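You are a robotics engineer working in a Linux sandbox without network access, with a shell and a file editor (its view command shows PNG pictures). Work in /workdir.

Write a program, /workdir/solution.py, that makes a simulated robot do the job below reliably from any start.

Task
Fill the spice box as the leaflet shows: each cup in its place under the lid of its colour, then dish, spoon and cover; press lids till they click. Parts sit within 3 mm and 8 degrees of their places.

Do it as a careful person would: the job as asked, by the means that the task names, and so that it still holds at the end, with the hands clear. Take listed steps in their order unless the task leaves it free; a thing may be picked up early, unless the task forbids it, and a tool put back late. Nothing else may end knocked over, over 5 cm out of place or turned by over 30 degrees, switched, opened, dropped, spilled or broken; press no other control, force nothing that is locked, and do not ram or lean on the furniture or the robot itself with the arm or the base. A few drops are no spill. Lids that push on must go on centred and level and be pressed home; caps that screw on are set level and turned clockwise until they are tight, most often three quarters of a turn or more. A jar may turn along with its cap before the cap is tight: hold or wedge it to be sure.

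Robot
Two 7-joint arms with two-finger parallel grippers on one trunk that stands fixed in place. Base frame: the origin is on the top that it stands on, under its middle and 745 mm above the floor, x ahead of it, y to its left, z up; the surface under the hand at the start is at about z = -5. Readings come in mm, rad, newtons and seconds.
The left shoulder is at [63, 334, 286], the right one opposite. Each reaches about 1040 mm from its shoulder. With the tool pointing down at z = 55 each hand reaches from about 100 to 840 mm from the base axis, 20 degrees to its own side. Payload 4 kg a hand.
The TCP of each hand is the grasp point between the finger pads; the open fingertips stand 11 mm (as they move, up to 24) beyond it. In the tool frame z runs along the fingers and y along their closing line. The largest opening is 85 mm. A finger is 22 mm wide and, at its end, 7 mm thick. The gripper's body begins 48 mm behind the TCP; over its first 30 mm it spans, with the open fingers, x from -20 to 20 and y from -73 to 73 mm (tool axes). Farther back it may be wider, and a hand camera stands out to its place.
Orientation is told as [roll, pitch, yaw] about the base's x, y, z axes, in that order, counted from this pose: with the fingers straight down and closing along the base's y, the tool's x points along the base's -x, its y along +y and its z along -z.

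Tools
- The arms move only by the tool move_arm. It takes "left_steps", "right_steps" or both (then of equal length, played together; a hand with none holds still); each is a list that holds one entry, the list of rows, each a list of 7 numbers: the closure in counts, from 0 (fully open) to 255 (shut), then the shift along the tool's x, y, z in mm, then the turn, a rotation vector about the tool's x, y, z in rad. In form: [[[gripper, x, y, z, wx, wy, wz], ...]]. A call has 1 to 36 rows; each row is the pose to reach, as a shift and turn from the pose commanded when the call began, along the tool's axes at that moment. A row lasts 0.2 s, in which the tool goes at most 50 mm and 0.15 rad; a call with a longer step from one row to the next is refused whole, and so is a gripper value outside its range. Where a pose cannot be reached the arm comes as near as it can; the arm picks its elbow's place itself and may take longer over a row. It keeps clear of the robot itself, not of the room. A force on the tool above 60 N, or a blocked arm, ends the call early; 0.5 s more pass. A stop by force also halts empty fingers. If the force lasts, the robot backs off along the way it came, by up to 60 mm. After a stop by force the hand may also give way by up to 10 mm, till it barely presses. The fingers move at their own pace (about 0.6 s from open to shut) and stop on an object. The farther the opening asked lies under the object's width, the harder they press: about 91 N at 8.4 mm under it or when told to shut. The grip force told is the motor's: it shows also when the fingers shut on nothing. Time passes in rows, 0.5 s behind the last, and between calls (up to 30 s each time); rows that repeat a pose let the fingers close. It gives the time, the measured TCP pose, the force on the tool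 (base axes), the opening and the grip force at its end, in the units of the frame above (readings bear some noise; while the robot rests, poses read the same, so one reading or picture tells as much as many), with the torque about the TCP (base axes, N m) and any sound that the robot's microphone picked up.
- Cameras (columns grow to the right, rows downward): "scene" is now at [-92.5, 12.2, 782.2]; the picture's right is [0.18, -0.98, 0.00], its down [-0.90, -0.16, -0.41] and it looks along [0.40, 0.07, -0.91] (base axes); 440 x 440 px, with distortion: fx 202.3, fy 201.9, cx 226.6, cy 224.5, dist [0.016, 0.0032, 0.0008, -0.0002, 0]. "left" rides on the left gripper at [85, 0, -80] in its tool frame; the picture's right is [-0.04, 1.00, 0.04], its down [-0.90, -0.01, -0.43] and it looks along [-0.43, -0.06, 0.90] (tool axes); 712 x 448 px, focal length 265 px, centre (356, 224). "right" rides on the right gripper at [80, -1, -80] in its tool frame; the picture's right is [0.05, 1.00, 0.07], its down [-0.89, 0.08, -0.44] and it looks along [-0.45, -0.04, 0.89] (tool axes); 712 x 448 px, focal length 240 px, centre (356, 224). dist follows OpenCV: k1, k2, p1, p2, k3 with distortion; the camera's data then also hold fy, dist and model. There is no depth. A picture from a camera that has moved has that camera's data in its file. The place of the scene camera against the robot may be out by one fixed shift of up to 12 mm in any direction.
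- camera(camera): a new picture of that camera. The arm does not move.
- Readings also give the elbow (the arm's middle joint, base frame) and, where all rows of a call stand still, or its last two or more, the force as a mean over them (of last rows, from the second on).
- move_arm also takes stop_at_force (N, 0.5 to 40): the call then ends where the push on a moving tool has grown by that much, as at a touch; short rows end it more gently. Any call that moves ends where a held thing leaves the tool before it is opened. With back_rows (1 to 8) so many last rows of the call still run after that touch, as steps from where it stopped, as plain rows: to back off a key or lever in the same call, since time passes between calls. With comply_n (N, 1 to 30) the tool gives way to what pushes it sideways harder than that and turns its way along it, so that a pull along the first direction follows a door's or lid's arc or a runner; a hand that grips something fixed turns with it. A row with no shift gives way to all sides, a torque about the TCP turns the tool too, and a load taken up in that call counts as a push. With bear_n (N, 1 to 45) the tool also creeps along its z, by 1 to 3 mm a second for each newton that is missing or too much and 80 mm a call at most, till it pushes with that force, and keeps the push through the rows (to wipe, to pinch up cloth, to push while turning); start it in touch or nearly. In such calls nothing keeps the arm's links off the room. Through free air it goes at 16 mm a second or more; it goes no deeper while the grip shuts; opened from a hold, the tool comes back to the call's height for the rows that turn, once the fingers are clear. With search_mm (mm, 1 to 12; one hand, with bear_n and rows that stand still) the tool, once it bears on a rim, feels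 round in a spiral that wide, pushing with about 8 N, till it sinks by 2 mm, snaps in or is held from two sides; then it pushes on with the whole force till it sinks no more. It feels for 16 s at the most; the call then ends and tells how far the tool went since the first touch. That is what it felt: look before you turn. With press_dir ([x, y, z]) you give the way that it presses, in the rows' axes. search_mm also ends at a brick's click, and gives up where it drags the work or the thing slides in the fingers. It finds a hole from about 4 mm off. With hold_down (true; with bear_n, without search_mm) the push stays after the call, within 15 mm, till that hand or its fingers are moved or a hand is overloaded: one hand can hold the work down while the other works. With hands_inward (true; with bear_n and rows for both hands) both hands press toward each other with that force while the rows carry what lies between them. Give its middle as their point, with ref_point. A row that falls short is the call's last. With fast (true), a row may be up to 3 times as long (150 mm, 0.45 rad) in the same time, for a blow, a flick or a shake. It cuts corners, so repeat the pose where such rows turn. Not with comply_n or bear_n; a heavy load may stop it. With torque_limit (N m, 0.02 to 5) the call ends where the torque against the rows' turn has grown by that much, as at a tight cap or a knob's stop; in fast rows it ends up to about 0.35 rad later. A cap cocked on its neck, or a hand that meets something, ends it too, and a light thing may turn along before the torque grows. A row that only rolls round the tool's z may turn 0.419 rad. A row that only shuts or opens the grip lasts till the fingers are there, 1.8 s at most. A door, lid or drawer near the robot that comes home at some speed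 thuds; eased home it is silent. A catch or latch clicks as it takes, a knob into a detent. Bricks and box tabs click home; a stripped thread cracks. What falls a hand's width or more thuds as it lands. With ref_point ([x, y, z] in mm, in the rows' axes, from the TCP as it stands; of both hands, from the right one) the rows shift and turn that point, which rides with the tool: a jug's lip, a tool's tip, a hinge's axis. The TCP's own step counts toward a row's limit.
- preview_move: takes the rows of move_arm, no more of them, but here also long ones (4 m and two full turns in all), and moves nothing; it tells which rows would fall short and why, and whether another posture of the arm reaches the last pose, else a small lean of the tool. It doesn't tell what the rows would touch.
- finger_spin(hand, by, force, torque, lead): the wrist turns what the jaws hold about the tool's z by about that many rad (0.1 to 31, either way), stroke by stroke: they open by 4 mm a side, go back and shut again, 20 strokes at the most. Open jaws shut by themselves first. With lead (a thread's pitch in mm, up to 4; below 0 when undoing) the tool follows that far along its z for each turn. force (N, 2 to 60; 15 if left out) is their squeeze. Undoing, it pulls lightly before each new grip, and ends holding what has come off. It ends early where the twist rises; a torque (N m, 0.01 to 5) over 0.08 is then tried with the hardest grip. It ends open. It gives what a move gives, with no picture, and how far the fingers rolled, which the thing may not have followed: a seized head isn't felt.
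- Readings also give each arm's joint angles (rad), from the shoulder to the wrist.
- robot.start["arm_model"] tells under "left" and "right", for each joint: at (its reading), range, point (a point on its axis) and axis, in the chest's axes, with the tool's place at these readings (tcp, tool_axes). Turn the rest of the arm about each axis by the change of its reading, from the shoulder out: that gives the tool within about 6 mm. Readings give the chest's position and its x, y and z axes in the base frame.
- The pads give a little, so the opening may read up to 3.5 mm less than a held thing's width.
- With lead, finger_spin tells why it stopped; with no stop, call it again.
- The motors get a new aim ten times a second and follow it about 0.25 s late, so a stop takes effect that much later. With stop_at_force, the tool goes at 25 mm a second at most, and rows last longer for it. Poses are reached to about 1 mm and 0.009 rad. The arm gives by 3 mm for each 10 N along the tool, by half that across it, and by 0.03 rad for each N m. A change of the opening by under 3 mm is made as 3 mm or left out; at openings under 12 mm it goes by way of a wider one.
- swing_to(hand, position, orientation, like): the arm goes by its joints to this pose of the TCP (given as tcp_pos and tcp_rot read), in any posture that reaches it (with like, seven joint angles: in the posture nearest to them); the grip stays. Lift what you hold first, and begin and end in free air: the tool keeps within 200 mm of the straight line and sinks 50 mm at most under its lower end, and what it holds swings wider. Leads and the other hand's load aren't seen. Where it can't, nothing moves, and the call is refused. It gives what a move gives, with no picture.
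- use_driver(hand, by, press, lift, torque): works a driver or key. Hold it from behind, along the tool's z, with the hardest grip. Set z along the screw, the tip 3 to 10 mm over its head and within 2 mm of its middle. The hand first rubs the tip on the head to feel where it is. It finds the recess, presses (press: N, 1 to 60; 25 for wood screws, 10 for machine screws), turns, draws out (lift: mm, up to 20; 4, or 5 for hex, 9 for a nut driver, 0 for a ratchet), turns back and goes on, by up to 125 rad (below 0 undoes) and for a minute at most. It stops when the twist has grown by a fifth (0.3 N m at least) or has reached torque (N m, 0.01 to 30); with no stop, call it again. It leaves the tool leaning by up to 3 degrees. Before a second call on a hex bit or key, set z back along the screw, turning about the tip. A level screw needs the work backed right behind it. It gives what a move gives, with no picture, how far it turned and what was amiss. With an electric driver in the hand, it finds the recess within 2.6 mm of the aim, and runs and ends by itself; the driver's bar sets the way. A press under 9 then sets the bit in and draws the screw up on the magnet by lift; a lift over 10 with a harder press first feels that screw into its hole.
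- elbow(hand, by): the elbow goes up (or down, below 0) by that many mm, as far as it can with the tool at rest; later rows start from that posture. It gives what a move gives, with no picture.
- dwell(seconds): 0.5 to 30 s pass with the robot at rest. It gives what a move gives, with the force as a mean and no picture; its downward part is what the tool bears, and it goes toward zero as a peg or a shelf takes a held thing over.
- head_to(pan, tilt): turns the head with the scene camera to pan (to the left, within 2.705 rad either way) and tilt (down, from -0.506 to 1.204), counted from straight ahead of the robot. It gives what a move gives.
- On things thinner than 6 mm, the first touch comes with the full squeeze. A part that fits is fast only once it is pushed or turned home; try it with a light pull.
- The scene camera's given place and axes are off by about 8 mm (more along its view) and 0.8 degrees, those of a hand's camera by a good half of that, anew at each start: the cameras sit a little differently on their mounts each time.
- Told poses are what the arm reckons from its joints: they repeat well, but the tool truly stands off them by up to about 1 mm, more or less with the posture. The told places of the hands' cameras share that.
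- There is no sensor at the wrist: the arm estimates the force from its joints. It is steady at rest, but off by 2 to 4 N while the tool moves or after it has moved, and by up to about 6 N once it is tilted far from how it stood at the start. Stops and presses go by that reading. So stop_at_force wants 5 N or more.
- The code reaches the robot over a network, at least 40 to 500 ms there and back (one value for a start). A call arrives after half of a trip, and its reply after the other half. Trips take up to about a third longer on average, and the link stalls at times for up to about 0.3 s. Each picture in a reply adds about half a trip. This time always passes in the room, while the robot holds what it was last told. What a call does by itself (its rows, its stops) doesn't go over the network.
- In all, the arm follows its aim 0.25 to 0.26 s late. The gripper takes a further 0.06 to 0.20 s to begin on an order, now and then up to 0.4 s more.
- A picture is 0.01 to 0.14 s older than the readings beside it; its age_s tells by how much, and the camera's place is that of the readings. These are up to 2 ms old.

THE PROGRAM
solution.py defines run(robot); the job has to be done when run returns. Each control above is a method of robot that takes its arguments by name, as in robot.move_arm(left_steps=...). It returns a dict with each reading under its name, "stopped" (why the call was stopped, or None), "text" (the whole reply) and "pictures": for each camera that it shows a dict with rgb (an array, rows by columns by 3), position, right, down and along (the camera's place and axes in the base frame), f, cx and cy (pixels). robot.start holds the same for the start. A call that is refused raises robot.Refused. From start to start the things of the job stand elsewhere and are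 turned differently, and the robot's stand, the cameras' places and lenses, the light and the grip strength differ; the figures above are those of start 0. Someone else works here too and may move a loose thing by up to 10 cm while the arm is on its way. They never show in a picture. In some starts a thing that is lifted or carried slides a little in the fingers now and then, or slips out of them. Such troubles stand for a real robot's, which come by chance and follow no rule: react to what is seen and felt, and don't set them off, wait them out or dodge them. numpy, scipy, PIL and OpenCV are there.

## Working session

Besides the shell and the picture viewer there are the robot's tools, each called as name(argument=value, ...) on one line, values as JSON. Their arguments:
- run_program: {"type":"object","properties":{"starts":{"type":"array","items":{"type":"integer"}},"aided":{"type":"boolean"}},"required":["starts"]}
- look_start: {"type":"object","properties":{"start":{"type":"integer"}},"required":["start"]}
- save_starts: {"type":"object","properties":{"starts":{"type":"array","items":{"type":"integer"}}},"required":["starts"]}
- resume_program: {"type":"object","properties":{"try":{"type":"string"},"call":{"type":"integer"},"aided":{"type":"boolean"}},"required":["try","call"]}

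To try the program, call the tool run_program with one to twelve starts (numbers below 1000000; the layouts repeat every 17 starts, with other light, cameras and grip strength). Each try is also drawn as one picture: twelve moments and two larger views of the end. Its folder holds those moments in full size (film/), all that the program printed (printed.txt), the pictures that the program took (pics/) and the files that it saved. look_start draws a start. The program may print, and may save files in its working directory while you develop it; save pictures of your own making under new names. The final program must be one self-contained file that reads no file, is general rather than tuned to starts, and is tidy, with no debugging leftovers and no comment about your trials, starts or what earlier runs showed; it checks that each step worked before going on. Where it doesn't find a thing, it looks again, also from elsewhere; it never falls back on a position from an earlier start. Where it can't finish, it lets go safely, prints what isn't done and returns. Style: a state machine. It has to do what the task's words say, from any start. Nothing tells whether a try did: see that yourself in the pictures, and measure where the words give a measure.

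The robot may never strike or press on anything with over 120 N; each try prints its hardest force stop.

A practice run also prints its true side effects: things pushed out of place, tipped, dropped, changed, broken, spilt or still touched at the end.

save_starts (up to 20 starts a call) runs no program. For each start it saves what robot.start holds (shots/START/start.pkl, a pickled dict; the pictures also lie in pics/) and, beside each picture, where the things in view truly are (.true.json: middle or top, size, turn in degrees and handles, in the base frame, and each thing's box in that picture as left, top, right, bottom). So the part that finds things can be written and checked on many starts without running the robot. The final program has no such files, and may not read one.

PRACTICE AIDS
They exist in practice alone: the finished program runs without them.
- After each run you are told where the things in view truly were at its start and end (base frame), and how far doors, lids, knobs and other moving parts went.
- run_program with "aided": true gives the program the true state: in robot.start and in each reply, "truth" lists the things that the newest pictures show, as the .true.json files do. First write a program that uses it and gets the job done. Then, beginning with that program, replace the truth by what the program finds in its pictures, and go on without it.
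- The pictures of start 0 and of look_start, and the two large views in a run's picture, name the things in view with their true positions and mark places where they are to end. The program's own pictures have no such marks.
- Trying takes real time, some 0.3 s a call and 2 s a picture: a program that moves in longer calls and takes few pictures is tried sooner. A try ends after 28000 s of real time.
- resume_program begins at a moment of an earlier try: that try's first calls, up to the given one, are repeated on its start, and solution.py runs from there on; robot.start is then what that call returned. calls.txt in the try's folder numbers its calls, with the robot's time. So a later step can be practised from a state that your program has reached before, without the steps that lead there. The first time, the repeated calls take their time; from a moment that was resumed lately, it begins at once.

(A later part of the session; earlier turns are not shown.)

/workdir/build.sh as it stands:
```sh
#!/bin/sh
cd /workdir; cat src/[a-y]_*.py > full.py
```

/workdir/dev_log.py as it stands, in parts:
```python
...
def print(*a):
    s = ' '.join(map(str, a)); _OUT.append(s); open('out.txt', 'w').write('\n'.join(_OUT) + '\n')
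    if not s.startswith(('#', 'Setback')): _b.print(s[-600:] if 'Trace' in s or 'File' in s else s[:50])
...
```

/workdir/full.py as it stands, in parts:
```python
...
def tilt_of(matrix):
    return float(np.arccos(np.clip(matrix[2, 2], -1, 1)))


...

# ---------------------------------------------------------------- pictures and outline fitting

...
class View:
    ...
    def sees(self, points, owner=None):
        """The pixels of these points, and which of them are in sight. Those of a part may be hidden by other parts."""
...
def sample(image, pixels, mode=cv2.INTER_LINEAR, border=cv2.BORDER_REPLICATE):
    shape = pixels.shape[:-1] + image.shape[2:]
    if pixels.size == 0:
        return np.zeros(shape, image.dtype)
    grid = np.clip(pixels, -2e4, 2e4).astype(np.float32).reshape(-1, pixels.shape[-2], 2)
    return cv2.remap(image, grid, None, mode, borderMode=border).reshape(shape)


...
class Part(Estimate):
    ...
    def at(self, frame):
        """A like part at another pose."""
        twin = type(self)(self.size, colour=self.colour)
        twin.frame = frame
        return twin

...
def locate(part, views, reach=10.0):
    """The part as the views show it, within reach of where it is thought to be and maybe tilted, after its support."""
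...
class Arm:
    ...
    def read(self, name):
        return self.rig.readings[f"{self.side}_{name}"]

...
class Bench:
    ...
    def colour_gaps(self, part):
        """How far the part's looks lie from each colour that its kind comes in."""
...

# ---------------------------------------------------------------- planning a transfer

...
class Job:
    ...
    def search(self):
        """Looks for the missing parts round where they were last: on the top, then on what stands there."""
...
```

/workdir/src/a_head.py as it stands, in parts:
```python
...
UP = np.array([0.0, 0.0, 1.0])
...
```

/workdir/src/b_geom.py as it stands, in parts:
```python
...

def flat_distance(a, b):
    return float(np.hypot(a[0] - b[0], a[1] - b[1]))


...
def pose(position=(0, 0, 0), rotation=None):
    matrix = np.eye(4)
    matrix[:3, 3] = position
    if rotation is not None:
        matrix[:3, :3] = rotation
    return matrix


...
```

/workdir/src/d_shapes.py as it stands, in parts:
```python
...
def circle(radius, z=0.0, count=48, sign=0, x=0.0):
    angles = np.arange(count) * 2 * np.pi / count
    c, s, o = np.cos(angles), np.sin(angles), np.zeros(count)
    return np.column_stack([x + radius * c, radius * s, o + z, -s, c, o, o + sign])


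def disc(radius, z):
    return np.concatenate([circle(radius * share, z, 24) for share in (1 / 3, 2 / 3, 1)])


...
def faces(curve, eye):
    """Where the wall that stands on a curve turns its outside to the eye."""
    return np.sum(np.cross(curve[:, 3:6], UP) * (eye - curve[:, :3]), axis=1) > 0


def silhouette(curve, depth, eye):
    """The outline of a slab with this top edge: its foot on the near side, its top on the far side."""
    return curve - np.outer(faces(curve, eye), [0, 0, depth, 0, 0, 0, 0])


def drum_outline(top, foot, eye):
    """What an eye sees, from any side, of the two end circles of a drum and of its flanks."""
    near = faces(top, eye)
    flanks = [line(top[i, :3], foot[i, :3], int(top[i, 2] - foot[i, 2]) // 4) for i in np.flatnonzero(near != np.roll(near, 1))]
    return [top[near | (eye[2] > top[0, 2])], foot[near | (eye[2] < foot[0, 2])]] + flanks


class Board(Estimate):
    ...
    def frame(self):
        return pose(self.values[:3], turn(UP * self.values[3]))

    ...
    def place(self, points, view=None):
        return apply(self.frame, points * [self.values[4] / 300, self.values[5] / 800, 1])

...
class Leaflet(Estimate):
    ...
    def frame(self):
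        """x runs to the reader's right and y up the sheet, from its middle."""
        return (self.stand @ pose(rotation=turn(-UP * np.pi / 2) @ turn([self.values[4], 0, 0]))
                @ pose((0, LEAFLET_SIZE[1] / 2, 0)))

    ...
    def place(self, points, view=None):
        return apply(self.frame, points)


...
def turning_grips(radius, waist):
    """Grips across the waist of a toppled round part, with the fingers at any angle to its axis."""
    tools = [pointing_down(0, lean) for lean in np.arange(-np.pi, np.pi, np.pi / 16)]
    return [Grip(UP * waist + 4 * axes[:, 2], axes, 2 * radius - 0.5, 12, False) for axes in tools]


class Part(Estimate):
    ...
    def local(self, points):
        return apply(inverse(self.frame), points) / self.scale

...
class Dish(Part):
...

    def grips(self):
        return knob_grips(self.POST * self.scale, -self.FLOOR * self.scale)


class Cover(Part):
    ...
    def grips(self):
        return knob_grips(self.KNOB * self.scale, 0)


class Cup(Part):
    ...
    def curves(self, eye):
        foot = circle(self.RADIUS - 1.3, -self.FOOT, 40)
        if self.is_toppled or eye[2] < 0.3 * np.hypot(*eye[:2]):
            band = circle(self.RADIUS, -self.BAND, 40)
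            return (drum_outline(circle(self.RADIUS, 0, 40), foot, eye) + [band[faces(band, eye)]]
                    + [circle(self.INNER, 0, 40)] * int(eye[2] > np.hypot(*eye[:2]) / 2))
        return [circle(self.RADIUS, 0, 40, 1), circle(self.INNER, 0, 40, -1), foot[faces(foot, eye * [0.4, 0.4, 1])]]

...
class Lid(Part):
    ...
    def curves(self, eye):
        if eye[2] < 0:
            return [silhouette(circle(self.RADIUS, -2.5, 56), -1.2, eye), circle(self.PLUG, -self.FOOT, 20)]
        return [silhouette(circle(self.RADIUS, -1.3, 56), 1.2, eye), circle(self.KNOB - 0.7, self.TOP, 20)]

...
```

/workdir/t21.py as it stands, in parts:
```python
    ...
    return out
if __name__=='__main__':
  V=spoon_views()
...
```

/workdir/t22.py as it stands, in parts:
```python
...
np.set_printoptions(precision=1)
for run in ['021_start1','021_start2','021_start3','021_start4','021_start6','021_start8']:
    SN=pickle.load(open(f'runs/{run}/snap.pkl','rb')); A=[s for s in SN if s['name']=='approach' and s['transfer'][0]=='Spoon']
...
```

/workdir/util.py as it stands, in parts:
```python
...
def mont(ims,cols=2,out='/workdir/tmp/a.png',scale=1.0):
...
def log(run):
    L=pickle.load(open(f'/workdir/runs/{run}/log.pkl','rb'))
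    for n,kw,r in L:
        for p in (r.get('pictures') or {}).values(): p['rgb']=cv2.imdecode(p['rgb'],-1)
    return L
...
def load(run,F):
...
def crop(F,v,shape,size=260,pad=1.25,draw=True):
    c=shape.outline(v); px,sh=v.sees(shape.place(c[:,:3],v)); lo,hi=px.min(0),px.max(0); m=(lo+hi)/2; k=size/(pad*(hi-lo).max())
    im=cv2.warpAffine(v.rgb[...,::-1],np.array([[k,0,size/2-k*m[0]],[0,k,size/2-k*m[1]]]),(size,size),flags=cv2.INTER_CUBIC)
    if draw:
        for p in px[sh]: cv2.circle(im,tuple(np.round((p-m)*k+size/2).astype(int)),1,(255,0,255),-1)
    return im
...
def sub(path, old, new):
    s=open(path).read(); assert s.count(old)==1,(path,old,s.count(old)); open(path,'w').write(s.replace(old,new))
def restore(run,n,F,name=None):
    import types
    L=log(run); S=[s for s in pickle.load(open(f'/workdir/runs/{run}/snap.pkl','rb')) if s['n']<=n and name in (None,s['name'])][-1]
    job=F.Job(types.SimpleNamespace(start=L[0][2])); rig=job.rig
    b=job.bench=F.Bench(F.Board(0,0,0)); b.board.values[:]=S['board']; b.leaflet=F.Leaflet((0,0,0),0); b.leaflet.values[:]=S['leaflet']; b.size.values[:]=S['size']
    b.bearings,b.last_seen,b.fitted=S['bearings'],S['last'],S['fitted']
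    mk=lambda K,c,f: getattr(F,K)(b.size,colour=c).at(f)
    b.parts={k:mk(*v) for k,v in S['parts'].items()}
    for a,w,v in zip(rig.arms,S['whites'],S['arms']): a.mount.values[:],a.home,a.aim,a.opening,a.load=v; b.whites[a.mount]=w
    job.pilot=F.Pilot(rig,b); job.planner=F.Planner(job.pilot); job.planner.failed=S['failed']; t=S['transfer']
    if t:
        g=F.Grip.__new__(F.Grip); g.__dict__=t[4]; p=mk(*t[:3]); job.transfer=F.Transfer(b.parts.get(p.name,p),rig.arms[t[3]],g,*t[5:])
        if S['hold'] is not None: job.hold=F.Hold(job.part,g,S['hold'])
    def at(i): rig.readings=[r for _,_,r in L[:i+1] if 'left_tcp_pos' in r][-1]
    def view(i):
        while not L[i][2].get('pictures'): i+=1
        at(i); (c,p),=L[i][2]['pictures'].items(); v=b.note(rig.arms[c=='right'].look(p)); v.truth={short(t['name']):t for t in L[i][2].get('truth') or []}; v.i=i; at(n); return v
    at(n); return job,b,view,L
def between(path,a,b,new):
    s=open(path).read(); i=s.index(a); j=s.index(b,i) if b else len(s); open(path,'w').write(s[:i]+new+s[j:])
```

```bash
cd /workdir && cat > cs.py <<'EOF'
import sys,re
for run in sys.argv[1:]:
    T=open(f'/workdir/runs/{run}/out.txt').read(); T=T[T.find('#sabotaged'):] if '#sabotaged' in T else T; out='== '+run
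    for l in T.split('\n'):
        if m:=re.match(r'#(\d+) \d+s choose (.+) (left|right) risk (\S+) w (\S+) drop (\S+) cost (\S+) ?(RELAY)?',l): out+=f'\n{m[1]} {m[2]} {m[3][0]} w{float(m[5]):.0f} c{float(m[7]):.0f}{" R" if m[8] else ""}'
        elif m:=re.search(r'approach err\[(.*)\] tilt (\S+)',l): out+=f' e{sum(float(x)**2 for x in m[1].split())**.5:.0f} t{m[2]}'
        elif m:=re.search(r'grasp width (\S+)',l): out+=f' g{m[1]}'
        elif m:=re.search(r'sight hold.* q (\S+) held err.*? tilt (\S+)',l): out+=f' q{m[1]} h{m[2]}'
        elif 'search_widely' in l and l[0]=='#': out+=' WIDE'
        elif l.startswith('Setback'): out+=' !'+re.sub(r'the |Setback in ','',l)[:60]
        elif 'Error' in l or 'lay_down' in l: out+=' '+l
    print(out)
EOF
python cs.py 024_start7 024_start10 024_start12 | grep -E "==| R|!" | cut -c1-170
```

```text
== 024_start7
323 yellow cup r w53 c9 R e1 t90/90 g53.3 q0.51 h17/18
347 yellow cup l w54 c2 e69 t0/0 !approach: yellow cup is no longer where it was
375 red cup l w53 c20 R e1 t180/180 g53.6 q0.51 h90/90
396 red cup l w53 c10 R e1 t90/90 g52.7 q0.56 h17/18
432 green cup l w53 c30 R e1 t90/89 g53.3 q0.52 h93/89
461 green cup r w53 c16 R e1 t90/90 g53.6 q0.75 h17/17
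570 yellow lid r w53 c16 R e3 t127/126 g65.1 !grasp: fingers met something on their way to yellow lid
590 yellow lid r w53 c14 R e1 t129/126 g52.7 q0.57 h46/44
634 red lid r w53 c12 R e1 t146/145 g53.6 q0.57 h46/45
677 green lid l w53 c19 R e1 t146/145 g52.4 q0.60 h51/56 !sight: green lid has slid in fingers q0.61 h46/52
732 white lid r w53 c11 R e373 t58/145 !approach: white lid lies a little differently
738 white lid r w53 c11 R e373 t58/145 !approach: white lid is no longer where it was
754 white lid l w53 c10 R e406 t47/145 !approach: white lid is no longer where it was WIDE
819 white lid l w53 c17 R e1 t146/145 g52.4 q0.59 h69/68
877 blue lid r w53 c20 R e13 t151/145 !approach: blue lid is no longer where it was
892 blue lid r w53 c16 R e1 t145/145 !approach: blue lid is no longer where it was
906 blue lid l w53 c18 R e1 t146/145 !approach: blue lid is no longer where it was
929 blue lid r w53 c16 R e1 t145/145 !approach: blue lid is no longer where it was
944 blue lid r w53 c16 R e1 t146/145 !approach: blue lid is no longer where it was
958 blue lid r w53 c16 R e1 t145/145 !approach: blue lid is no longer where it was
970 blue lid r w53 c16 R e1 t146/145 !approach: blue lid is no longer where it was
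983 blue lid r w53 c16 R e1 t145/145 !approach: blue lid is no longer where it was
996 blue lid r w53 c16 R e1 t145/145 !approach: blue lid is no longer where it was
1010 blue lid r w53 c16 R e1 t145/145 !approach: blue lid is no longer where it was
1024 blue lid r w53 c16 R e1 t143/145 !approach: blue lid is no longer where it was
1039 blue lid r w53 c16 R e1 t145/145 !approach: blue lid is no longer where it was
1054 blue lid r w53 c16 R e1 t146/145 !approach: blue lid is no longer where it was
1068 blue lid r w53 c16 R e1 t145/145 !approach: blue lid is no longer where it was
1080 blue lid r w53 c16 R e1 t146/145 !approach: blue lid is no longer where it was
== 024_start10
335 yellow cup r w52 c22 R e0 t180/180 g52.8 q0.51 h90/91
366 yellow cup l w52 c14 R e2 t90/90 g52.3 !carry: left arm finds no way with yellow cup q0.56 h17/163
395 yellow cup l w53 c11 R e11 t0/163 g52.8 q0.48 h3/180 !set_down: yellow cup met something over its place q0.41 h0/177
421 yellow cup l w53 c2 e1 t0/177 g52.8 q0.37 h0/180 !inspect: yellow cup is not seen in its place
446 yellow cup r w52 c22 R e5 t180/180 g52.1 q0.72 h90/90
468 yellow cup r w52 c10 R e1 t90/90 g52.3 q0.56 h17/17
489 yellow cup r w53 c8 R e0 t0/0 g52.3 q0.68 h0/0
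538 green cup r w53 c12 R e1 t0/0 g52.8 q0.79 h0/0
584 blue cup r w36 c24 R e1 t90/90 g35.5 q0.60 h90/88
610 blue cup r w52 c11 R e1 t90/90 g52.3 q0.55 h17/17
654 orange cup r w52 c14 R e1 t90/90 g52.3 q0.32 h34/145
680 orange cup r w52 c22 R e6 t160/180 !approach: orange cup lies a little differently
689 orange cup r w52 c21 R e7 t163/180 !approach: orange cup lies a little differently
696 orange cup r w52 c21 R e1 t180/180 !approach: orange cup lies a little differently
702 orange cup r w52 c20 R e2 t180/180 g52.3 q0.74 h105/90 !sight: orange cup has slid in fingers q0.70 h90/76
733 orange cup r w52 c11 R e1 t90/90 g52.8 q0.45 h6/163 !sight: orange cup has slid in fingers q0.49 h17/152 !set_down: orange cup met something over its place q0.45 h17/
801 orange cup l w52 c22 R e1 t180/180 g52.1 q0.75 h96/90 !sight: orange cup has slid in fingers q0.76 h90/85
829 orange cup l w52 c13 R e1 t90/90 g52.3 q0.44 h21/162 !sight: orange cup has slid in fingers q0.41 h18/166
== 024_start12
401 red cup l w48 c10 R e1 t90/90 g48.4 q0.57 h18/90
439 green cup r w48 c12 R e1 t90/89 g48.0 q0.73 h17/89
518 orange cup r w48 c11 R e1 t90/90 g48.0 q0.46 h17/90
557 black cup l w48 c23 R e0 t180/180 g48.0 q0.71 h93/180 WIDE !search_widely: not to be seen: black cup !choose: no hand can get at black cup
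680 black cup r w48 c16 R e48 t90/180 g48.0 q0.84 h17/180
724 yellow lid l w48 c28 R e92 t180/0 g48.4 q0.52 h136/0 !sight: yellow lid has slid in fingers q0.56 h132/0
754 yellow lid l w48 c18 R e213 t146/0 g47.1 q0.52 h46/0
803 red lid r w48 c14 R e261 t146/0 !approach: red lid lies a little differently
812 red lid r w48 c12 R e268 t146/0 !approach: red lid lies a little differently
818 red lid r w48 c13 R e258 t148/0 !approach: red lid lies a little differently
824 red lid r w48 c16 R e258 t148/0 !approach: red lid is no longer where it was
839 red lid r w48 c13 R e263 t146/0 !approach: red lid lies a little differently
845 red lid r w48 c13 R e269 t150/0 !approach: red lid lies a little differently
851 red lid r w48 c14 R e270 t146/0 g47.7 q0.49 h52/0 !sight: red lid has slid in fingers q0.52 h46/0
895 green lid l w48 c25 R e1 t180/180 g48.4 q0.55 h138/132 !sight: green lid has slid in fingers q0.55 h132/125
925 green lid l w48 c25 R e1 t180/180 g48.4 q0.49 h134/132
955 green lid l w48 c25 R e1 t180/180 g47.1 q0.57 h138/132 !sight: green lid has slid in fingers q0.60 h131/125
986 green lid r w48 c15 R e6 t146/146 g47.7 q0.56 h40/45 !sight: green lid has slid in fingers q0.57 h46/50
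1038 white lid l w48 c24 R e1 t146/145 g48.4 q0.49 h117/130 !sight: white lid has slid in fingers q0.51 h149/145 !sight: white lid has slid in fingers q0.53 h132/128
1072 white lid l w48 c15 R e1 t146/146 g48.4 q0.52 h46/46
1128 blue lid r w48 c14 R e1 t146/145 g48.4 q0.61 h46/45
1179 orange lid l w14 c2 e1 t0/0 g14.3 q0.65 h0/0 !choose: no hand can get at black lid !choose: no hand can get at black lid
1217 black lid r w48 c23 R !approach: black lid lies a little differently !choose: no hand can get at black lid !choose: no hand can get at black lid !choose: no hand can
1287 black lid l w48 c22 R !approach: left arm finds no way to black lid
1292 black lid l w48 c23 R !approach: left arm finds no way to black lid
1294 black lid r w48 c24 R !approach: right arm finds no way to black lid
```

```bash
cd /workdir && cat > t24.py <<'EOF'
from util import *
import full as F,sys
from full import *
def cases(run,kind,ns=None):
    SN=pickle.load(open(f'runs/{run}/snap.pkl','rb')); job,b,view,L=restore(run,SN[3]['n'],F)
    for S,N in zip(SN,SN[1:]):
        if S['name']=='approach' and S['transfer'][0]==kind and (tilt_of(S['transfer'][2])>0.8 if ns is None else S['n'] in ns):
            mk=lambda K,c,f: getattr(F,K)(b.size,colour=c).at(f)
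            b.parts={k:mk(*v) for k,v in S['parts'].items()}; p=mk(*S['transfer'][:3]); b.parts[p.name]=p; v=view(S['n']+1)
            if v.i<=N['n']: yield S['n'],b,p,v,(mk(*N['transfer'][:3]) if N['transfer'] else p),[view(i) for i in [i for i in range(S['n']+1) if L[i][2].get('pictures')][-2:]]
if __name__=='__main__':
    ims=[]
    for run,kind,ns in (('024_start10','Cup',(366,395,421,654,733,829,610,680)),('024_start7','Lid',(877,892,906,732))):
        for n,b,p,v,q,old in cases(run,kind,ns):
            ims+=[crop(F,v,q,200,1.4,False),crop(F,v,q,200,1.4)]; cv2.putText(ims[-2],str(n),(3,14),0,.5,(255,255,255),1)
            if kind=='Lid':
                ql,t=locate(p,[v],6.0); print(n,round(ql,2),b.colour_gaps(t).round(2))
    mont(ims,8)
EOF
python t24.py
```

```text
732 0.26 [0.61 0.65 0.47 0.23 0.73 0.63 0.38]
877 0.28 [1.12 1.02 0.53 0.51 0.21 1.13 0.36]
892 0.31 [0.66 0.59 0.41 0.52 0.73 0.64 0.18]
906 0.15 [1.04 0.96 0.45 0.48 0.29 1.05 0.27]
```

View /workdir/tmp/a.png

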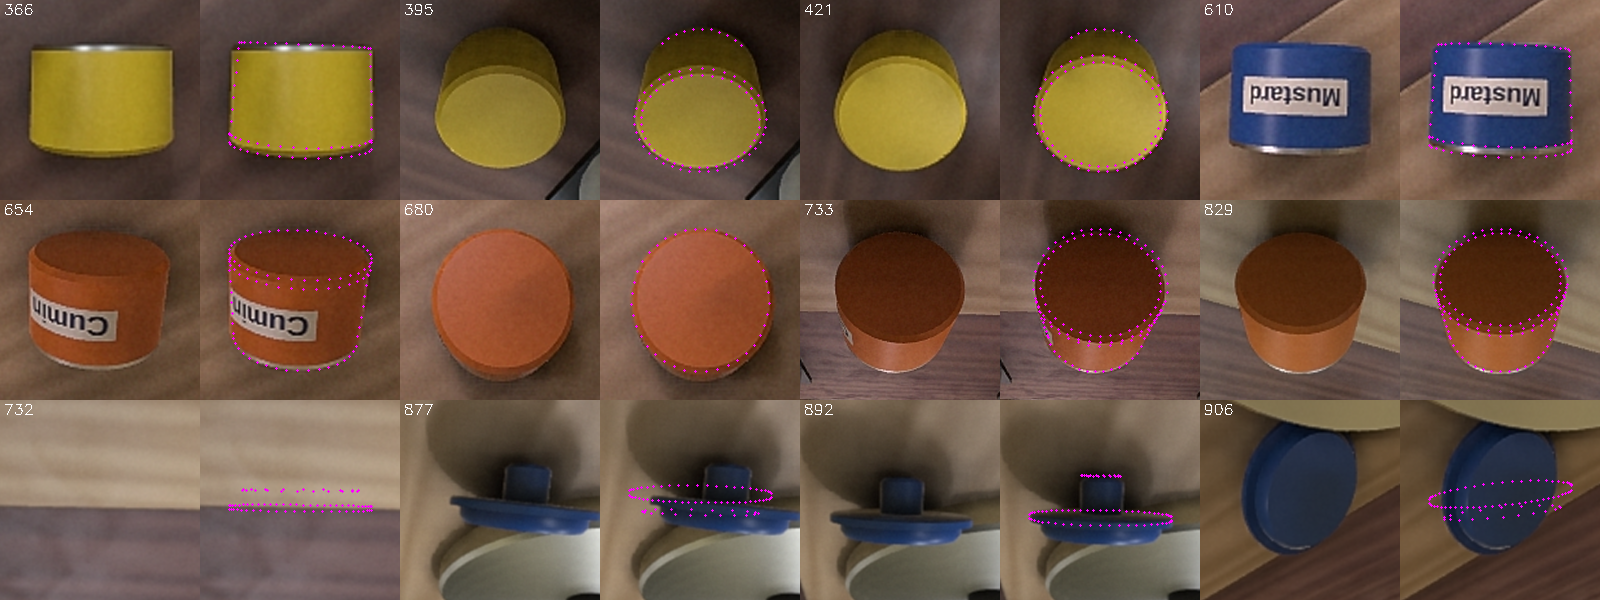

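```bash
cd /workdir && python - <<'EOF'
from util import *
D='src/d_shapes.py'
between(D,'''        if eye[2] < 0:
            return [silhouette(circle(self.RADIUS, -2.5''','''    def grips(self):
        if self.is_toppled:
            return turning_grips(self.RADIUS * self.scale''','''        if elevation(eye) > 0.45:
            return [silhouette(circle(self.RADIUS, -1.3, 56), 1.2, eye), circle(self.KNOB - 0.7, self.TOP, 20)]
        side, waist = np.sign(eye[2]), -self.DISC / 2
        rest = np.concatenate([circle(self.PLUG, -self.FOOT, 20),
                               *drum_outline(circle(self.KNOB, self.TOP, 12), circle(self.KNOB, 0, 12), eye)])
        share = (waist - rest[:, 2:3]) / (eye[2] - rest[:, 2:3])
        crossing = np.linalg.norm(rest[:, :2] + share * (eye[:2] - rest[:, :2]), axis=1)
        return [silhouette(circle(self.RADIUS, waist + side, 48), 2 * side, eye),
                rest[(share[:, 0] < 0) | (crossing > self.RADIUS)]]

    def patches(self, eye):
        if elevation(eye) > 0.45:
            return {"lid": np.concatenate([circle(radius, 0, 24) for radius in (13, 17, 21)])}
        return {"lid": disc(16, -5)}

''')
sub(D,"if self.is_toppled or eye[2] < 0.3 * np.hypot(*eye[:2]):","if self.is_toppled or elevation(eye) < 0.3:")
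sub(D,"int(eye[2] > np.hypot(*eye[:2]) / 2))","int(elevation(eye) > 0.45))")
sub('src/b_geom.py','def flat_distance','''def elevation(v):
    return float(np.arctan2(v[2], np.hypot(v[0], v[1])))


def flat_distance''')
EOF
sh build.sh; cat > t25.py <<'EOF'
from t24 import *
def other_end(c): return c.at(pose(c.place(-UP*c.FOOT),c.frame[:3,:3]*[1,-1,-1]))
def contrast(c,v):
    eye=c.local(v.eye); out=[]
    near=faces(circle(25),eye*[0.35,0.35,1])
    for ok,a,b in ((near,circle(24.7,-1.8),circle(25,-7)),(np.full(48,elevation(eye)>0.3),circle(23.4,-0.7),circle(12,0))):
        (pa,sa),(pb,sb)=(v.sees(c.place(x[:,:3]),c) for x in (a,b)); m=ok&sa&sb
        g=np.log(sample(v.smooth,pa)[m]+15)-np.log(sample(v.smooth,pb)[m]+15)
        out.append(np.mean(np.linalg.norm(g-0.75*g.mean(1,keepdims=True),axis=1)) if m.sum()>5 else np.nan)
    return np.array(out)
if __name__=='__main__':
  np.set_printoptions(precision=2,nanstr='-')
  for run in ('024_start7','024_start10','024_start12'):
    for n,b,p,v,q,old in cases(run,'Cup'):
        print(run[9:],n,q.colour[:3],round(np.degrees(tilt_of(q.frame))),*[f'{contrast(q,w)}{contrast(other_end(q),w)}'.replace('0.','.').replace('  ',' ') for w in [v]+old])
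  R={}
  for run in ('022_start0','022_start5','022_start9','022_start13','022_start16','022_start11','021_start1','021_start3','021_start6'):
    for n,b,p,v,q,old in cases(run,'Cup',range(999)): R.setdefault(q.colour,[]).append(contrast(q,v)[1])
  for k in R: print(k,np.sort(R[k]))
EOF
python t25.py
```

```text
7 323 yel 90 [.74  -][.09  -] [ -  -][ -  -] [ -  -][ -  -]
7 375 red 180 [.28  -][.19 .22] [ -  -][ -  -] [.03  -][ -  -]
7 396 red 90 [.66 .56][.64  -] [.61  -][.22  -] [.62  -][.22  -]
7 432 gre 90 [ -  -][.34  -] [ -  -][ -  -] [ -  -][  - .25]
7 461 gre 90 [.45 .26][.12  -] [.32  -][.16  -] [.25  -][.04  -]
10 335 yel 180 [.28  -][.27 .25] [ -  -][ -  -] [ -  -][ -  -]
10 366 yel 90 [.19  -][.53  -] [.27  -][.3  -] [.27  -][.31  -]
10 446 yel 180 [ -  -][  - .13] [ -  -][  - .18] [.04  -][.2 .14]
10 468 yel 90 [.53  -][.11  -] [.47  -][.04  -] [.51  -][.08  -]
10 584 blu 90 [.58  -][.1  -] [ -  -][ -  -] [  - .26][ -  -]
10 610 blu 90 [.61  -][.05  -] [.49  -][.24  -] [.47  -][.1  -]
10 654 ora 90 [.05 .12][.59  -] [ -  -][ -  -] [ -  -][ -  -]
10 680 ora 160 [ -  -][  - .08] [ -  -][ - .1] [.02  -][.2 .09]
10 689 ora 163 [ -  -][  - .21] [.02  -][.09 .17] [ -  -][  - .18]
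10 696 ora 180 [ -  -][  - .13] [ -  -][  - .14] [ -  -][  - .09]
10 702 ora 180 [ -  -][  - .12] [ -  -][  - .07] [ -  -][  - .12]
10 733 ora 90 [  - .15][ -  -] [.33  -][.39  -] [.11  -][.3  -]
10 801 ora 180 [ -  -][  - .14] [.02  -][.14 .16] [ -  -][  - .11]
10 829 ora 90 [.2 .25][.41  -] [.26  -][.46  -] [.14  -][.45  -]
12 401 red 90 [.67  -][.11  -] [ -  -][ -  -] [ -  -][ -  -]
12 439 gre 90 [.38 .14][.25  -] [ -  -][ -  -] [ -  -][ -  -]
12 518 ora 90 [  - .29][ -  -] [ -  -][ -  -] [ -  -][ -  -]
12 557 bla 180 [ -  -][  - .15] [ -  -][ -  -] [ -  -][ -  -]
12 680 bla 90 [.37 .3 ][.06  -] [.3  -][.16  -] [.27  -][.07  -]
yellow [0.03 0.58 0.7  0.7  0.73 0.75 0.75 0.79 0.8  0.85 0.97 1.03]
red [0.49 0.6  0.66 0.66 0.67 0.68 0.69 0.72 0.73 0.78 0.86]
green [0.06 0.2  0.2  0.2  0.25 0.26 0.32 0.34 0.35 0.36 0.36 0.37 0.48]
white [0.16 0.17 0.21 0.22 0.22 0.23 0.29 0.33 0.34]
blue [0.28 0.33 0.34 0.37 0.37 0.39 0.41 0.41 0.42]
orange [0.18 0.21 0.24 0.3  0.31 0.34 0.34 0.36 0.36 0.38 0.38 0.46 0.52]
black [0.36 0.37 0.39 0.4  0.4  0.41 0.42 0.44 0.45 0.45 0.48]
```

```bash
cd /workdir && ls && wc -l src/*.py && cat src/a_head.py src/b_geom.py src/c_vision.py
```

```text
build.sh
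cs.py
dev_log.py
exp1.py
exp2.py
exp3.py
exp4.py
full.py
lib0.py
pics
rt.py
runs
shots
show.py
sm.sh
solution.py
src
start0
t1.py
t10.py
t11.py
t12.py
t13.py
t14.py
t15.py
t16.py
t17.py
t18.py
t19.py
t19.sh
t2.py
t20.py
t21.py
t22.py
t23.py
t24.py
t25.py
t3.py
t4.py
t5.py
t6.py
t7.py
t8.py
t9.py
tl.py
tmp
util.py
    53 src/a_head.py
    80 src/b_geom.py
   182 src/c_vision.py
   376 src/d_shapes.py
   251 src/e_find.py
   118 src/f_body.py
   212 src/g_arm.py
   260 src/h_bench.py
   138 src/i_pilot.py
   134 src/j_plan.py
   425 src/k_job.py
  2229 total
"""Fills the spice box as its leaflet shows: cups, lids, dish, spoon, cover.

Lengths are in mm, angles in rad, poses are 4x4 matrices in the robot's base frame.
The parts' measures below are nominal; the set's true scale is measured on the tin.
"""
import contextlib
import copy
import functools
import itertools
from collections import Counter, namedtuple

import cv2
import numpy as np
from scipy import fft
from scipy.ndimage import maximum_filter
from scipy.optimize import linear_sum_assignment
from scipy.spatial.transform import Rotation

HANDS = ("left", "right")
COLOURS = ("yellow", "red", "green", "white", "blue", "orange", "black")
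# Red, green and blue of each of these colours on each kind of surface, in percent of the leaflet's paper.
TONES = {
    "wall": ((47, 39, 13), (42, 17, 10), (19, 28, 13), (52, 51, 44), (21, 24, 31), (49, 27, 9), (20, 17, 12)),
    "spice": ((81, 58, 18), (55, 22, 17), (69, 63, 43), (70, 64, 50), (28, 24, 23), (62, 54, 41), (18, 17, 15)),
    "lid": ((97, 84, 27), (69, 21, 18), (28, 53, 31), (102, 104, 106), (25, 39, 70), (96, 52, 22), (25, 25, 25)),
    "print": ((86, 72, 28), (63, 25, 24), (30, 43, 28), (89, 87, 84), (26, 32, 51), (80, 44, 25), (32, 27, 26)),
}
UP = np.array([0.0, 0.0, 1.0])

BOARD_SIZE, BOARD_THICK = (820.0, 301.0), 8.0
LEAFLET_SIZE, LEAFLET_SLOPE = (420.0, 297.0), 1.045
# Where the leaflet draws the lids and the spoon, the ring's radius there, and how the drawings foreshorten depth.
DRAWN_LIDS, DRAWN_SPOON, DRAWN_RING, DRAWN_SQUASH = (151.0, 73.0), (-57.0, -19.0), 18.3, 0.83
PAD_THICK = 6.5
FULL_OPENING = 85.0
TOOL_AT_ZERO = np.diag([-1.0, 1.0, -1.0])
MOST_ROWS, ROW_STEP, ROW_TURN = 36, 44.0, 0.125
CARRY_STEP = 36.0
HOME_HEIGHT = 330.0
HOVER = 60.0
TOUCH_FORCE, PRESS_FORCE = 6.0, 42.0
PLACE_LIMIT, TURN_LIMIT, NUDGE_LIMIT = 2.5, np.radians(7), 1.8
MOST_SETBACKS, MOST_TRIES, MOST_NUDGES = 14, 5, 2
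LEAST_HOLD_SUPPORT = 0.2
PLAIN_COST = 9.0

# In the board's frame (x toward the leaflet, y to the left): how far ahead, left and right the arms may go;
# the spots that the hands look at and the region that they show; the same for a part that has rolled away.
WORK_ZONE = (350, 670, 900)
SURVEY_SPOTS = ((80, 380), (-200, 360), (-210, 110), (-210, -130), (-190, -370), (120, -360))
SURVEY_REGION = ((-420, 340), (-600, 600))
OUTER_SPOTS = ((240, 380), (220, 540), (-20, 560), (-300, 560), (240, -400), (220, -720), (-50, -640), (-330, -600))
OUTER_REGION = ((-450, 400), (-1000, 700))


# ---------------------------------------------------------------- geometry

def unit(v):
    v = np.asarray(v, float)
    return v / np.maximum(np.linalg.norm(v, axis=-1, keepdims=True), 1e-9)


def wrap(angle):
    return (angle + np.pi) % (2 * np.pi) - np.pi


def heading(angle):
    return np.array([np.cos(angle), np.sin(angle), 0.0])


def bearing(v):
    return float(np.arctan2(v[1], v[0]))


def elevation(v):
    return float(np.arctan2(v[2], np.hypot(v[0], v[1])))


def flat_distance(a, b):
    return float(np.hypot(a[0] - b[0], a[1] - b[1]))


def turn(rotvec):
    return cv2.Rodrigues(np.asarray(rotvec, float))[0]


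def turn_of(matrix):
    return Rotation.from_matrix(matrix).as_rotvec()


def turn_between(a, b):
    """The shortest rotation that takes direction a to direction b."""
    axis = np.cross(a, b)
    return turn(unit(axis + [0, 1e-8, 0]) * np.arctan2(np.linalg.norm(axis), np.dot(a, b)))


def pose(position=(0, 0, 0), rotation=None):
    matrix = np.eye(4)
    matrix[:3, 3] = position
    if rotation is not None:
        matrix[:3, :3] = rotation
    return matrix


def inverse(matrix):
    return pose(-matrix[:3, :3].T @ matrix[:3, 3], matrix[:3, :3].T)


def apply(matrix, points):
    return np.asarray(points, float) @ matrix[:3, :3].T + matrix[:3, 3]


def shifted(matrix, by):
    return pose(matrix[:3, 3] + by, matrix[:3, :3])


def angle_between(a, b):
    return float(np.arccos(np.clip((np.sum(a[:3, :3] * b[:3, :3]) - 1) / 2, -1, 1)))


def tilt_of(matrix):
    return float(np.arccos(np.clip(matrix[2, 2], -1, 1)))


def levelled(matrix, height):
    """The pose stood upright at a height."""
    return pose([*matrix[:2, 3], height], turn_between(matrix[:3, 2], UP) @ matrix[:3, :3])


def pointing_down(camera_side, lean=0.0):
    """Tool axes with the fingers down and the camera toward a bearing; lean swings the fingers that way."""
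    x = heading(camera_side)
    return np.column_stack([x, np.cross(-UP, x), -UP]) @ turn([0, lean, 0])


# ---------------------------------------------------------------- pictures and outline fitting

class Estimate:
    """Numbers to be fitted, with what is expected of them and how far they may stray from that."""

    def __init__(self, values, spread):
        self.values = np.array(values, float)
        self.expected = self.values.copy()
        self.spread = np.array(spread, float)


class View:
    """A picture, freed of lens distortion, with its camera."""

    def __init__(self, picture, mount, tool=None):
        self.focal = np.array([picture["f"], picture.get("fy") or picture["f"]], float)
        self.centre = np.array([picture["cx"], picture["cy"]], float) - 0.5
        self.rgb = np.ascontiguousarray(picture["rgb"][..., :3])
        valid = np.full(self.rgb.shape[:2], 255, np.uint8)
        if picture.get("dist") is not None:
            lens = np.array([[self.focal[0], 0, self.centre[0]], [0, self.focal[1], self.centre[1]], [0, 0, 1]])
            self.rgb, valid = (cv2.undistort(x, lens, np.asarray(picture["dist"], float)) for x in (self.rgb, valid))
        self.smooth = cv2.GaussianBlur(self.rgb.astype(np.float32), (0, 0), 0.6)
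        axes = np.column_stack([picture["right"], picture["down"], picture["along"]])
        self.told = pose(picture["position"], turn(turn_of(axes)))
        self.mount = mount
        self.tool = tool
        self.screens = {}
        self.sight = np.float32(1e4) * (cv2.erode(valid, np.ones((7, 7)), borderValue=0) == 255)

    @property
    def pose(self):
        """The camera's pose, corrected by how it sits on its mount."""
        return self.told @ pose(self.mount.values[:3], turn(self.mount.values[3:]))

    @property
    def eye(self):
        return apply(self.told, self.mount.values[:3])

    def grain(self):
        return cv2.GaussianBlur(grain(self.smooth), (0, 0), 1.3)

    def project(self, points):
        local = apply(inverse(self.pose), points)
        depth = local[..., 2:]
        return np.where(depth > 5, local[..., :2] / np.maximum(depth, 5) * self.focal + self.centre, -1e4)

    def sees(self, points, owner=None):
        """The pixels of these points, and which of them are in sight. Those of a part may be hidden by other parts."""
        pixels = self.project(points)
        sight = sample(self.sight, pixels, cv2.INTER_NEAREST, cv2.BORDER_CONSTANT)
        shown = sight > np.linalg.norm(points - self.eye, axis=-1)
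        if isinstance(owner, Part):
            shown &= ~hidden(points, self.eye, [drum for name, drum in self.screens.items() if name != owner.name])
        return pixels, shown

    def colours(self, points, owner=None):
        """The colours of those points that are in sight."""
        pixels, shown = self.sees(points, owner)
        return sample(self.smooth, pixels)[shown]

    def hide_solid(self, points):
        """Ends the sight where the convex body spanned by these points stands before the lens."""
        pixels = self.project(points)
        pixels = pixels[np.abs(pixels).max(axis=1) < 5e3]
        if len(pixels) >= 3:
            hull = cv2.convexHull(np.round(pixels).astype(np.int32))
            cv2.fillConvexPoly(self.sight, hull, 0)
            cv2.polylines(self.sight, [hull], True, 0, 7)

    def hide_rods(self, rods):
        """Ends the sight at these rods."""
        rows, columns = self.sight.shape
        grid = np.dstack(np.meshgrid(np.arange(1.5, columns, 4), np.arange(1.5, rows, 4)))
        rays = unit(np.dstack([(grid - self.centre) / self.focal, np.ones(grid.shape[:2])])) @ self.pose[:3, :3].T
        sight = np.full(rays.shape[:2], 1e4, np.float32)
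        for rod in rods:
            for centre in rod.beads()[:, :3] - self.eye:
                along = rays @ centre
                hit = (along > 0) & (centre @ centre - along ** 2 < rod.radius ** 2)
                sight[hit] = np.minimum(sight[hit], along[hit])
        np.minimum(self.sight, cv2.resize(sight, (columns, rows), interpolation=cv2.INTER_NEAREST), out=self.sight)


def sample(image, pixels, mode=cv2.INTER_LINEAR, border=cv2.BORDER_REPLICATE):
    shape = pixels.shape[:-1] + image.shape[2:]
    if pixels.size == 0:
        return np.zeros(shape, image.dtype)
    grid = np.clip(pixels, -2e4, 2e4).astype(np.float32).reshape(-1, pixels.shape[-2], 2)
    return cv2.remap(image, grid, None, mode, borderMode=border).reshape(shape)


def grain(image):
    """The direction of a picture's edges as the cosine and sine of twice their normal's angle; weak edges fade."""
    tone = np.log(image + 25)
    gx, gy = cv2.Sobel(tone, cv2.CV_32F, 1, 0) / 8, cv2.Sobel(tone, cv2.CV_32F, 0, 1) / 8
    xx, yy, xy = (np.sum(product, axis=2) for product in (gx * gx, gy * gy, gx * gy))
    return np.dstack([xx - yy, 2 * xy]) / (xx + yy + 0.05 ** 2)[..., None]


def level_grid(frame, xs, ys, z=0.0):
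    """Points of a plane of a frame, as rows (ys) by columns (xs)."""
    gx, gy = np.meshgrid(xs, ys)
    return apply(frame, np.dstack([gx, gy, np.full(gx.shape, float(z))]))


class Edges:
    """For each point of a shape's outline that a view shows, the likeliest edge within reach (mm)."""

    def __init__(self, shape, view, reach):
        curve = shape.outline(view)
        placed = shape.place(curve[:, :3], view)
        pixels, shown = view.sees(placed, shape)
        self.reach = reach = max(1.5, reach * view.focal[0] / np.linalg.norm(placed.mean(axis=0) - view.eye))
        self.share = shown.mean()
        curve, pixels = curve[shown], pixels[shown]
        self.points = curve[:, :3]
        along = unit(view.project(shape.place(self.points + 0.2 * curve[:, 3:6], view)) - pixels)
        self.normals = along[:, ::-1] * [1, -1]
        steps = np.arange(-np.ceil(2 * reach) - 11, np.ceil(2 * reach) + 12) / 2
        lines = pixels[:, None] + steps[:, None] * self.normals[:, None]
        before, mid, after = (sample(view.smooth, lines + k * along[:, None], cv2.INTER_CUBIC) for k in (-1, 0, 1))
        profile = (before + mid + after) / 3
        level = profile.mean(axis=(1, 2))[:, None] + 25
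        change = profile[:, 2:] - profile[:, :-2]
        slope = np.linalg.norm(change, axis=2) / level
        crosswise = np.linalg.norm(after - before, axis=2)[:, 2:-2] / 2 / level
        low, top, high = slope[:, :-2], slope[:, 1:-1], slope[:, 2:]
        offsets = steps[2:-2] + 0.25 * (high - low) / np.maximum(2 * top - low - high, 1e-6)
        texture = 0.025 + 2 * np.percentile(slope, 35, axis=1, keepdims=True) if len(slope) else 0
        strength = (top > low) * (top >= high) * (top ** 2 / (top ** 2 + 4 * crosswise ** 2 + texture ** 2)) ** 2
        strength *= change.sum(axis=2)[:, 1:-1] * curve[:, 6:] >= 0
        best = np.argmax(strength * np.exp(-np.minimum((offsets / reach) ** 2, 50) * 1.5), axis=1)
        rows = np.arange(len(best))
        self.strength = strength[rows, best]
        self.offsets = np.where(self.strength > 0, offsets[rows, best], 0)
        self.pixels = pixels

    @property
    def support(self):
        """How much of the outline in sight lies on a clear edge, from 0 to 1."""
        return float(np.sum(self.strength * np.exp(-(self.offsets / self.reach) ** 2)) / max(len(self.points), 1))


def fit(pairs, reaches=(4, 3, 2, 1.4, 1, 1), shared=()):
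    """Adjusts shapes, and any estimates that they share, till their outlines lie on edges; pairs are (shape, view)."""
    blocks = list(dict.fromkeys([shape for shape, _ in pairs] + list(shared)))
    free = {block: np.flatnonzero(block.spread > 0) for block in blocks}
    ends = np.cumsum([len(free[block]) for block in blocks])
    columns = {block: np.arange(end - len(free[block]), end) for block, end in zip(blocks, ends)}
    for reach in reaches if pairs else ():
        normal = np.eye(ends[-1])
        pull = np.concatenate([(b.expected - b.values)[free[b]] / b.spread[free[b]] for b in blocks])
        for shape, view in pairs:
            edges = Edges(shape, view, reach)
            if len(edges.points) < 6:
                continue
            used = [shape, *shared]
            slopes = []
            for block in used:
                for i in free[block]:
                    block.values[i] += 1e-3 * block.spread[i]
                    moved = view.project(shape.place(edges.points, view)) - edges.pixels
                    block.values[i] -= 1e-3 * block.spread[i]
                    slopes.append((moved * edges.normals).sum(axis=1) * 1e3)
            slopes = np.array(slopes)
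            weights = edges.strength / (1 + (2.5 * edges.offsets / edges.reach) ** 2)
            at = np.concatenate([columns[block] for block in used])
            normal[np.ix_(at, at)] += (slopes * weights) @ slopes.T
            pull[at] += (slopes * weights) @ edges.offsets
        step = np.linalg.solve(normal, pull)
        for block in blocks:
            block.values[free[block]] += step[columns[block]] * block.spread[free[block]]


def support(shape, views, least_share=0.3):
    """How well the views that show the shape bear it out, from 0 to 1."""
    found = [e for e in (Edges(shape, view, 1) for view in views) if e.share >= least_share]
    return sum(e.support * e.share for e in found) / sum(e.share for e in found) if found else 0.0
```

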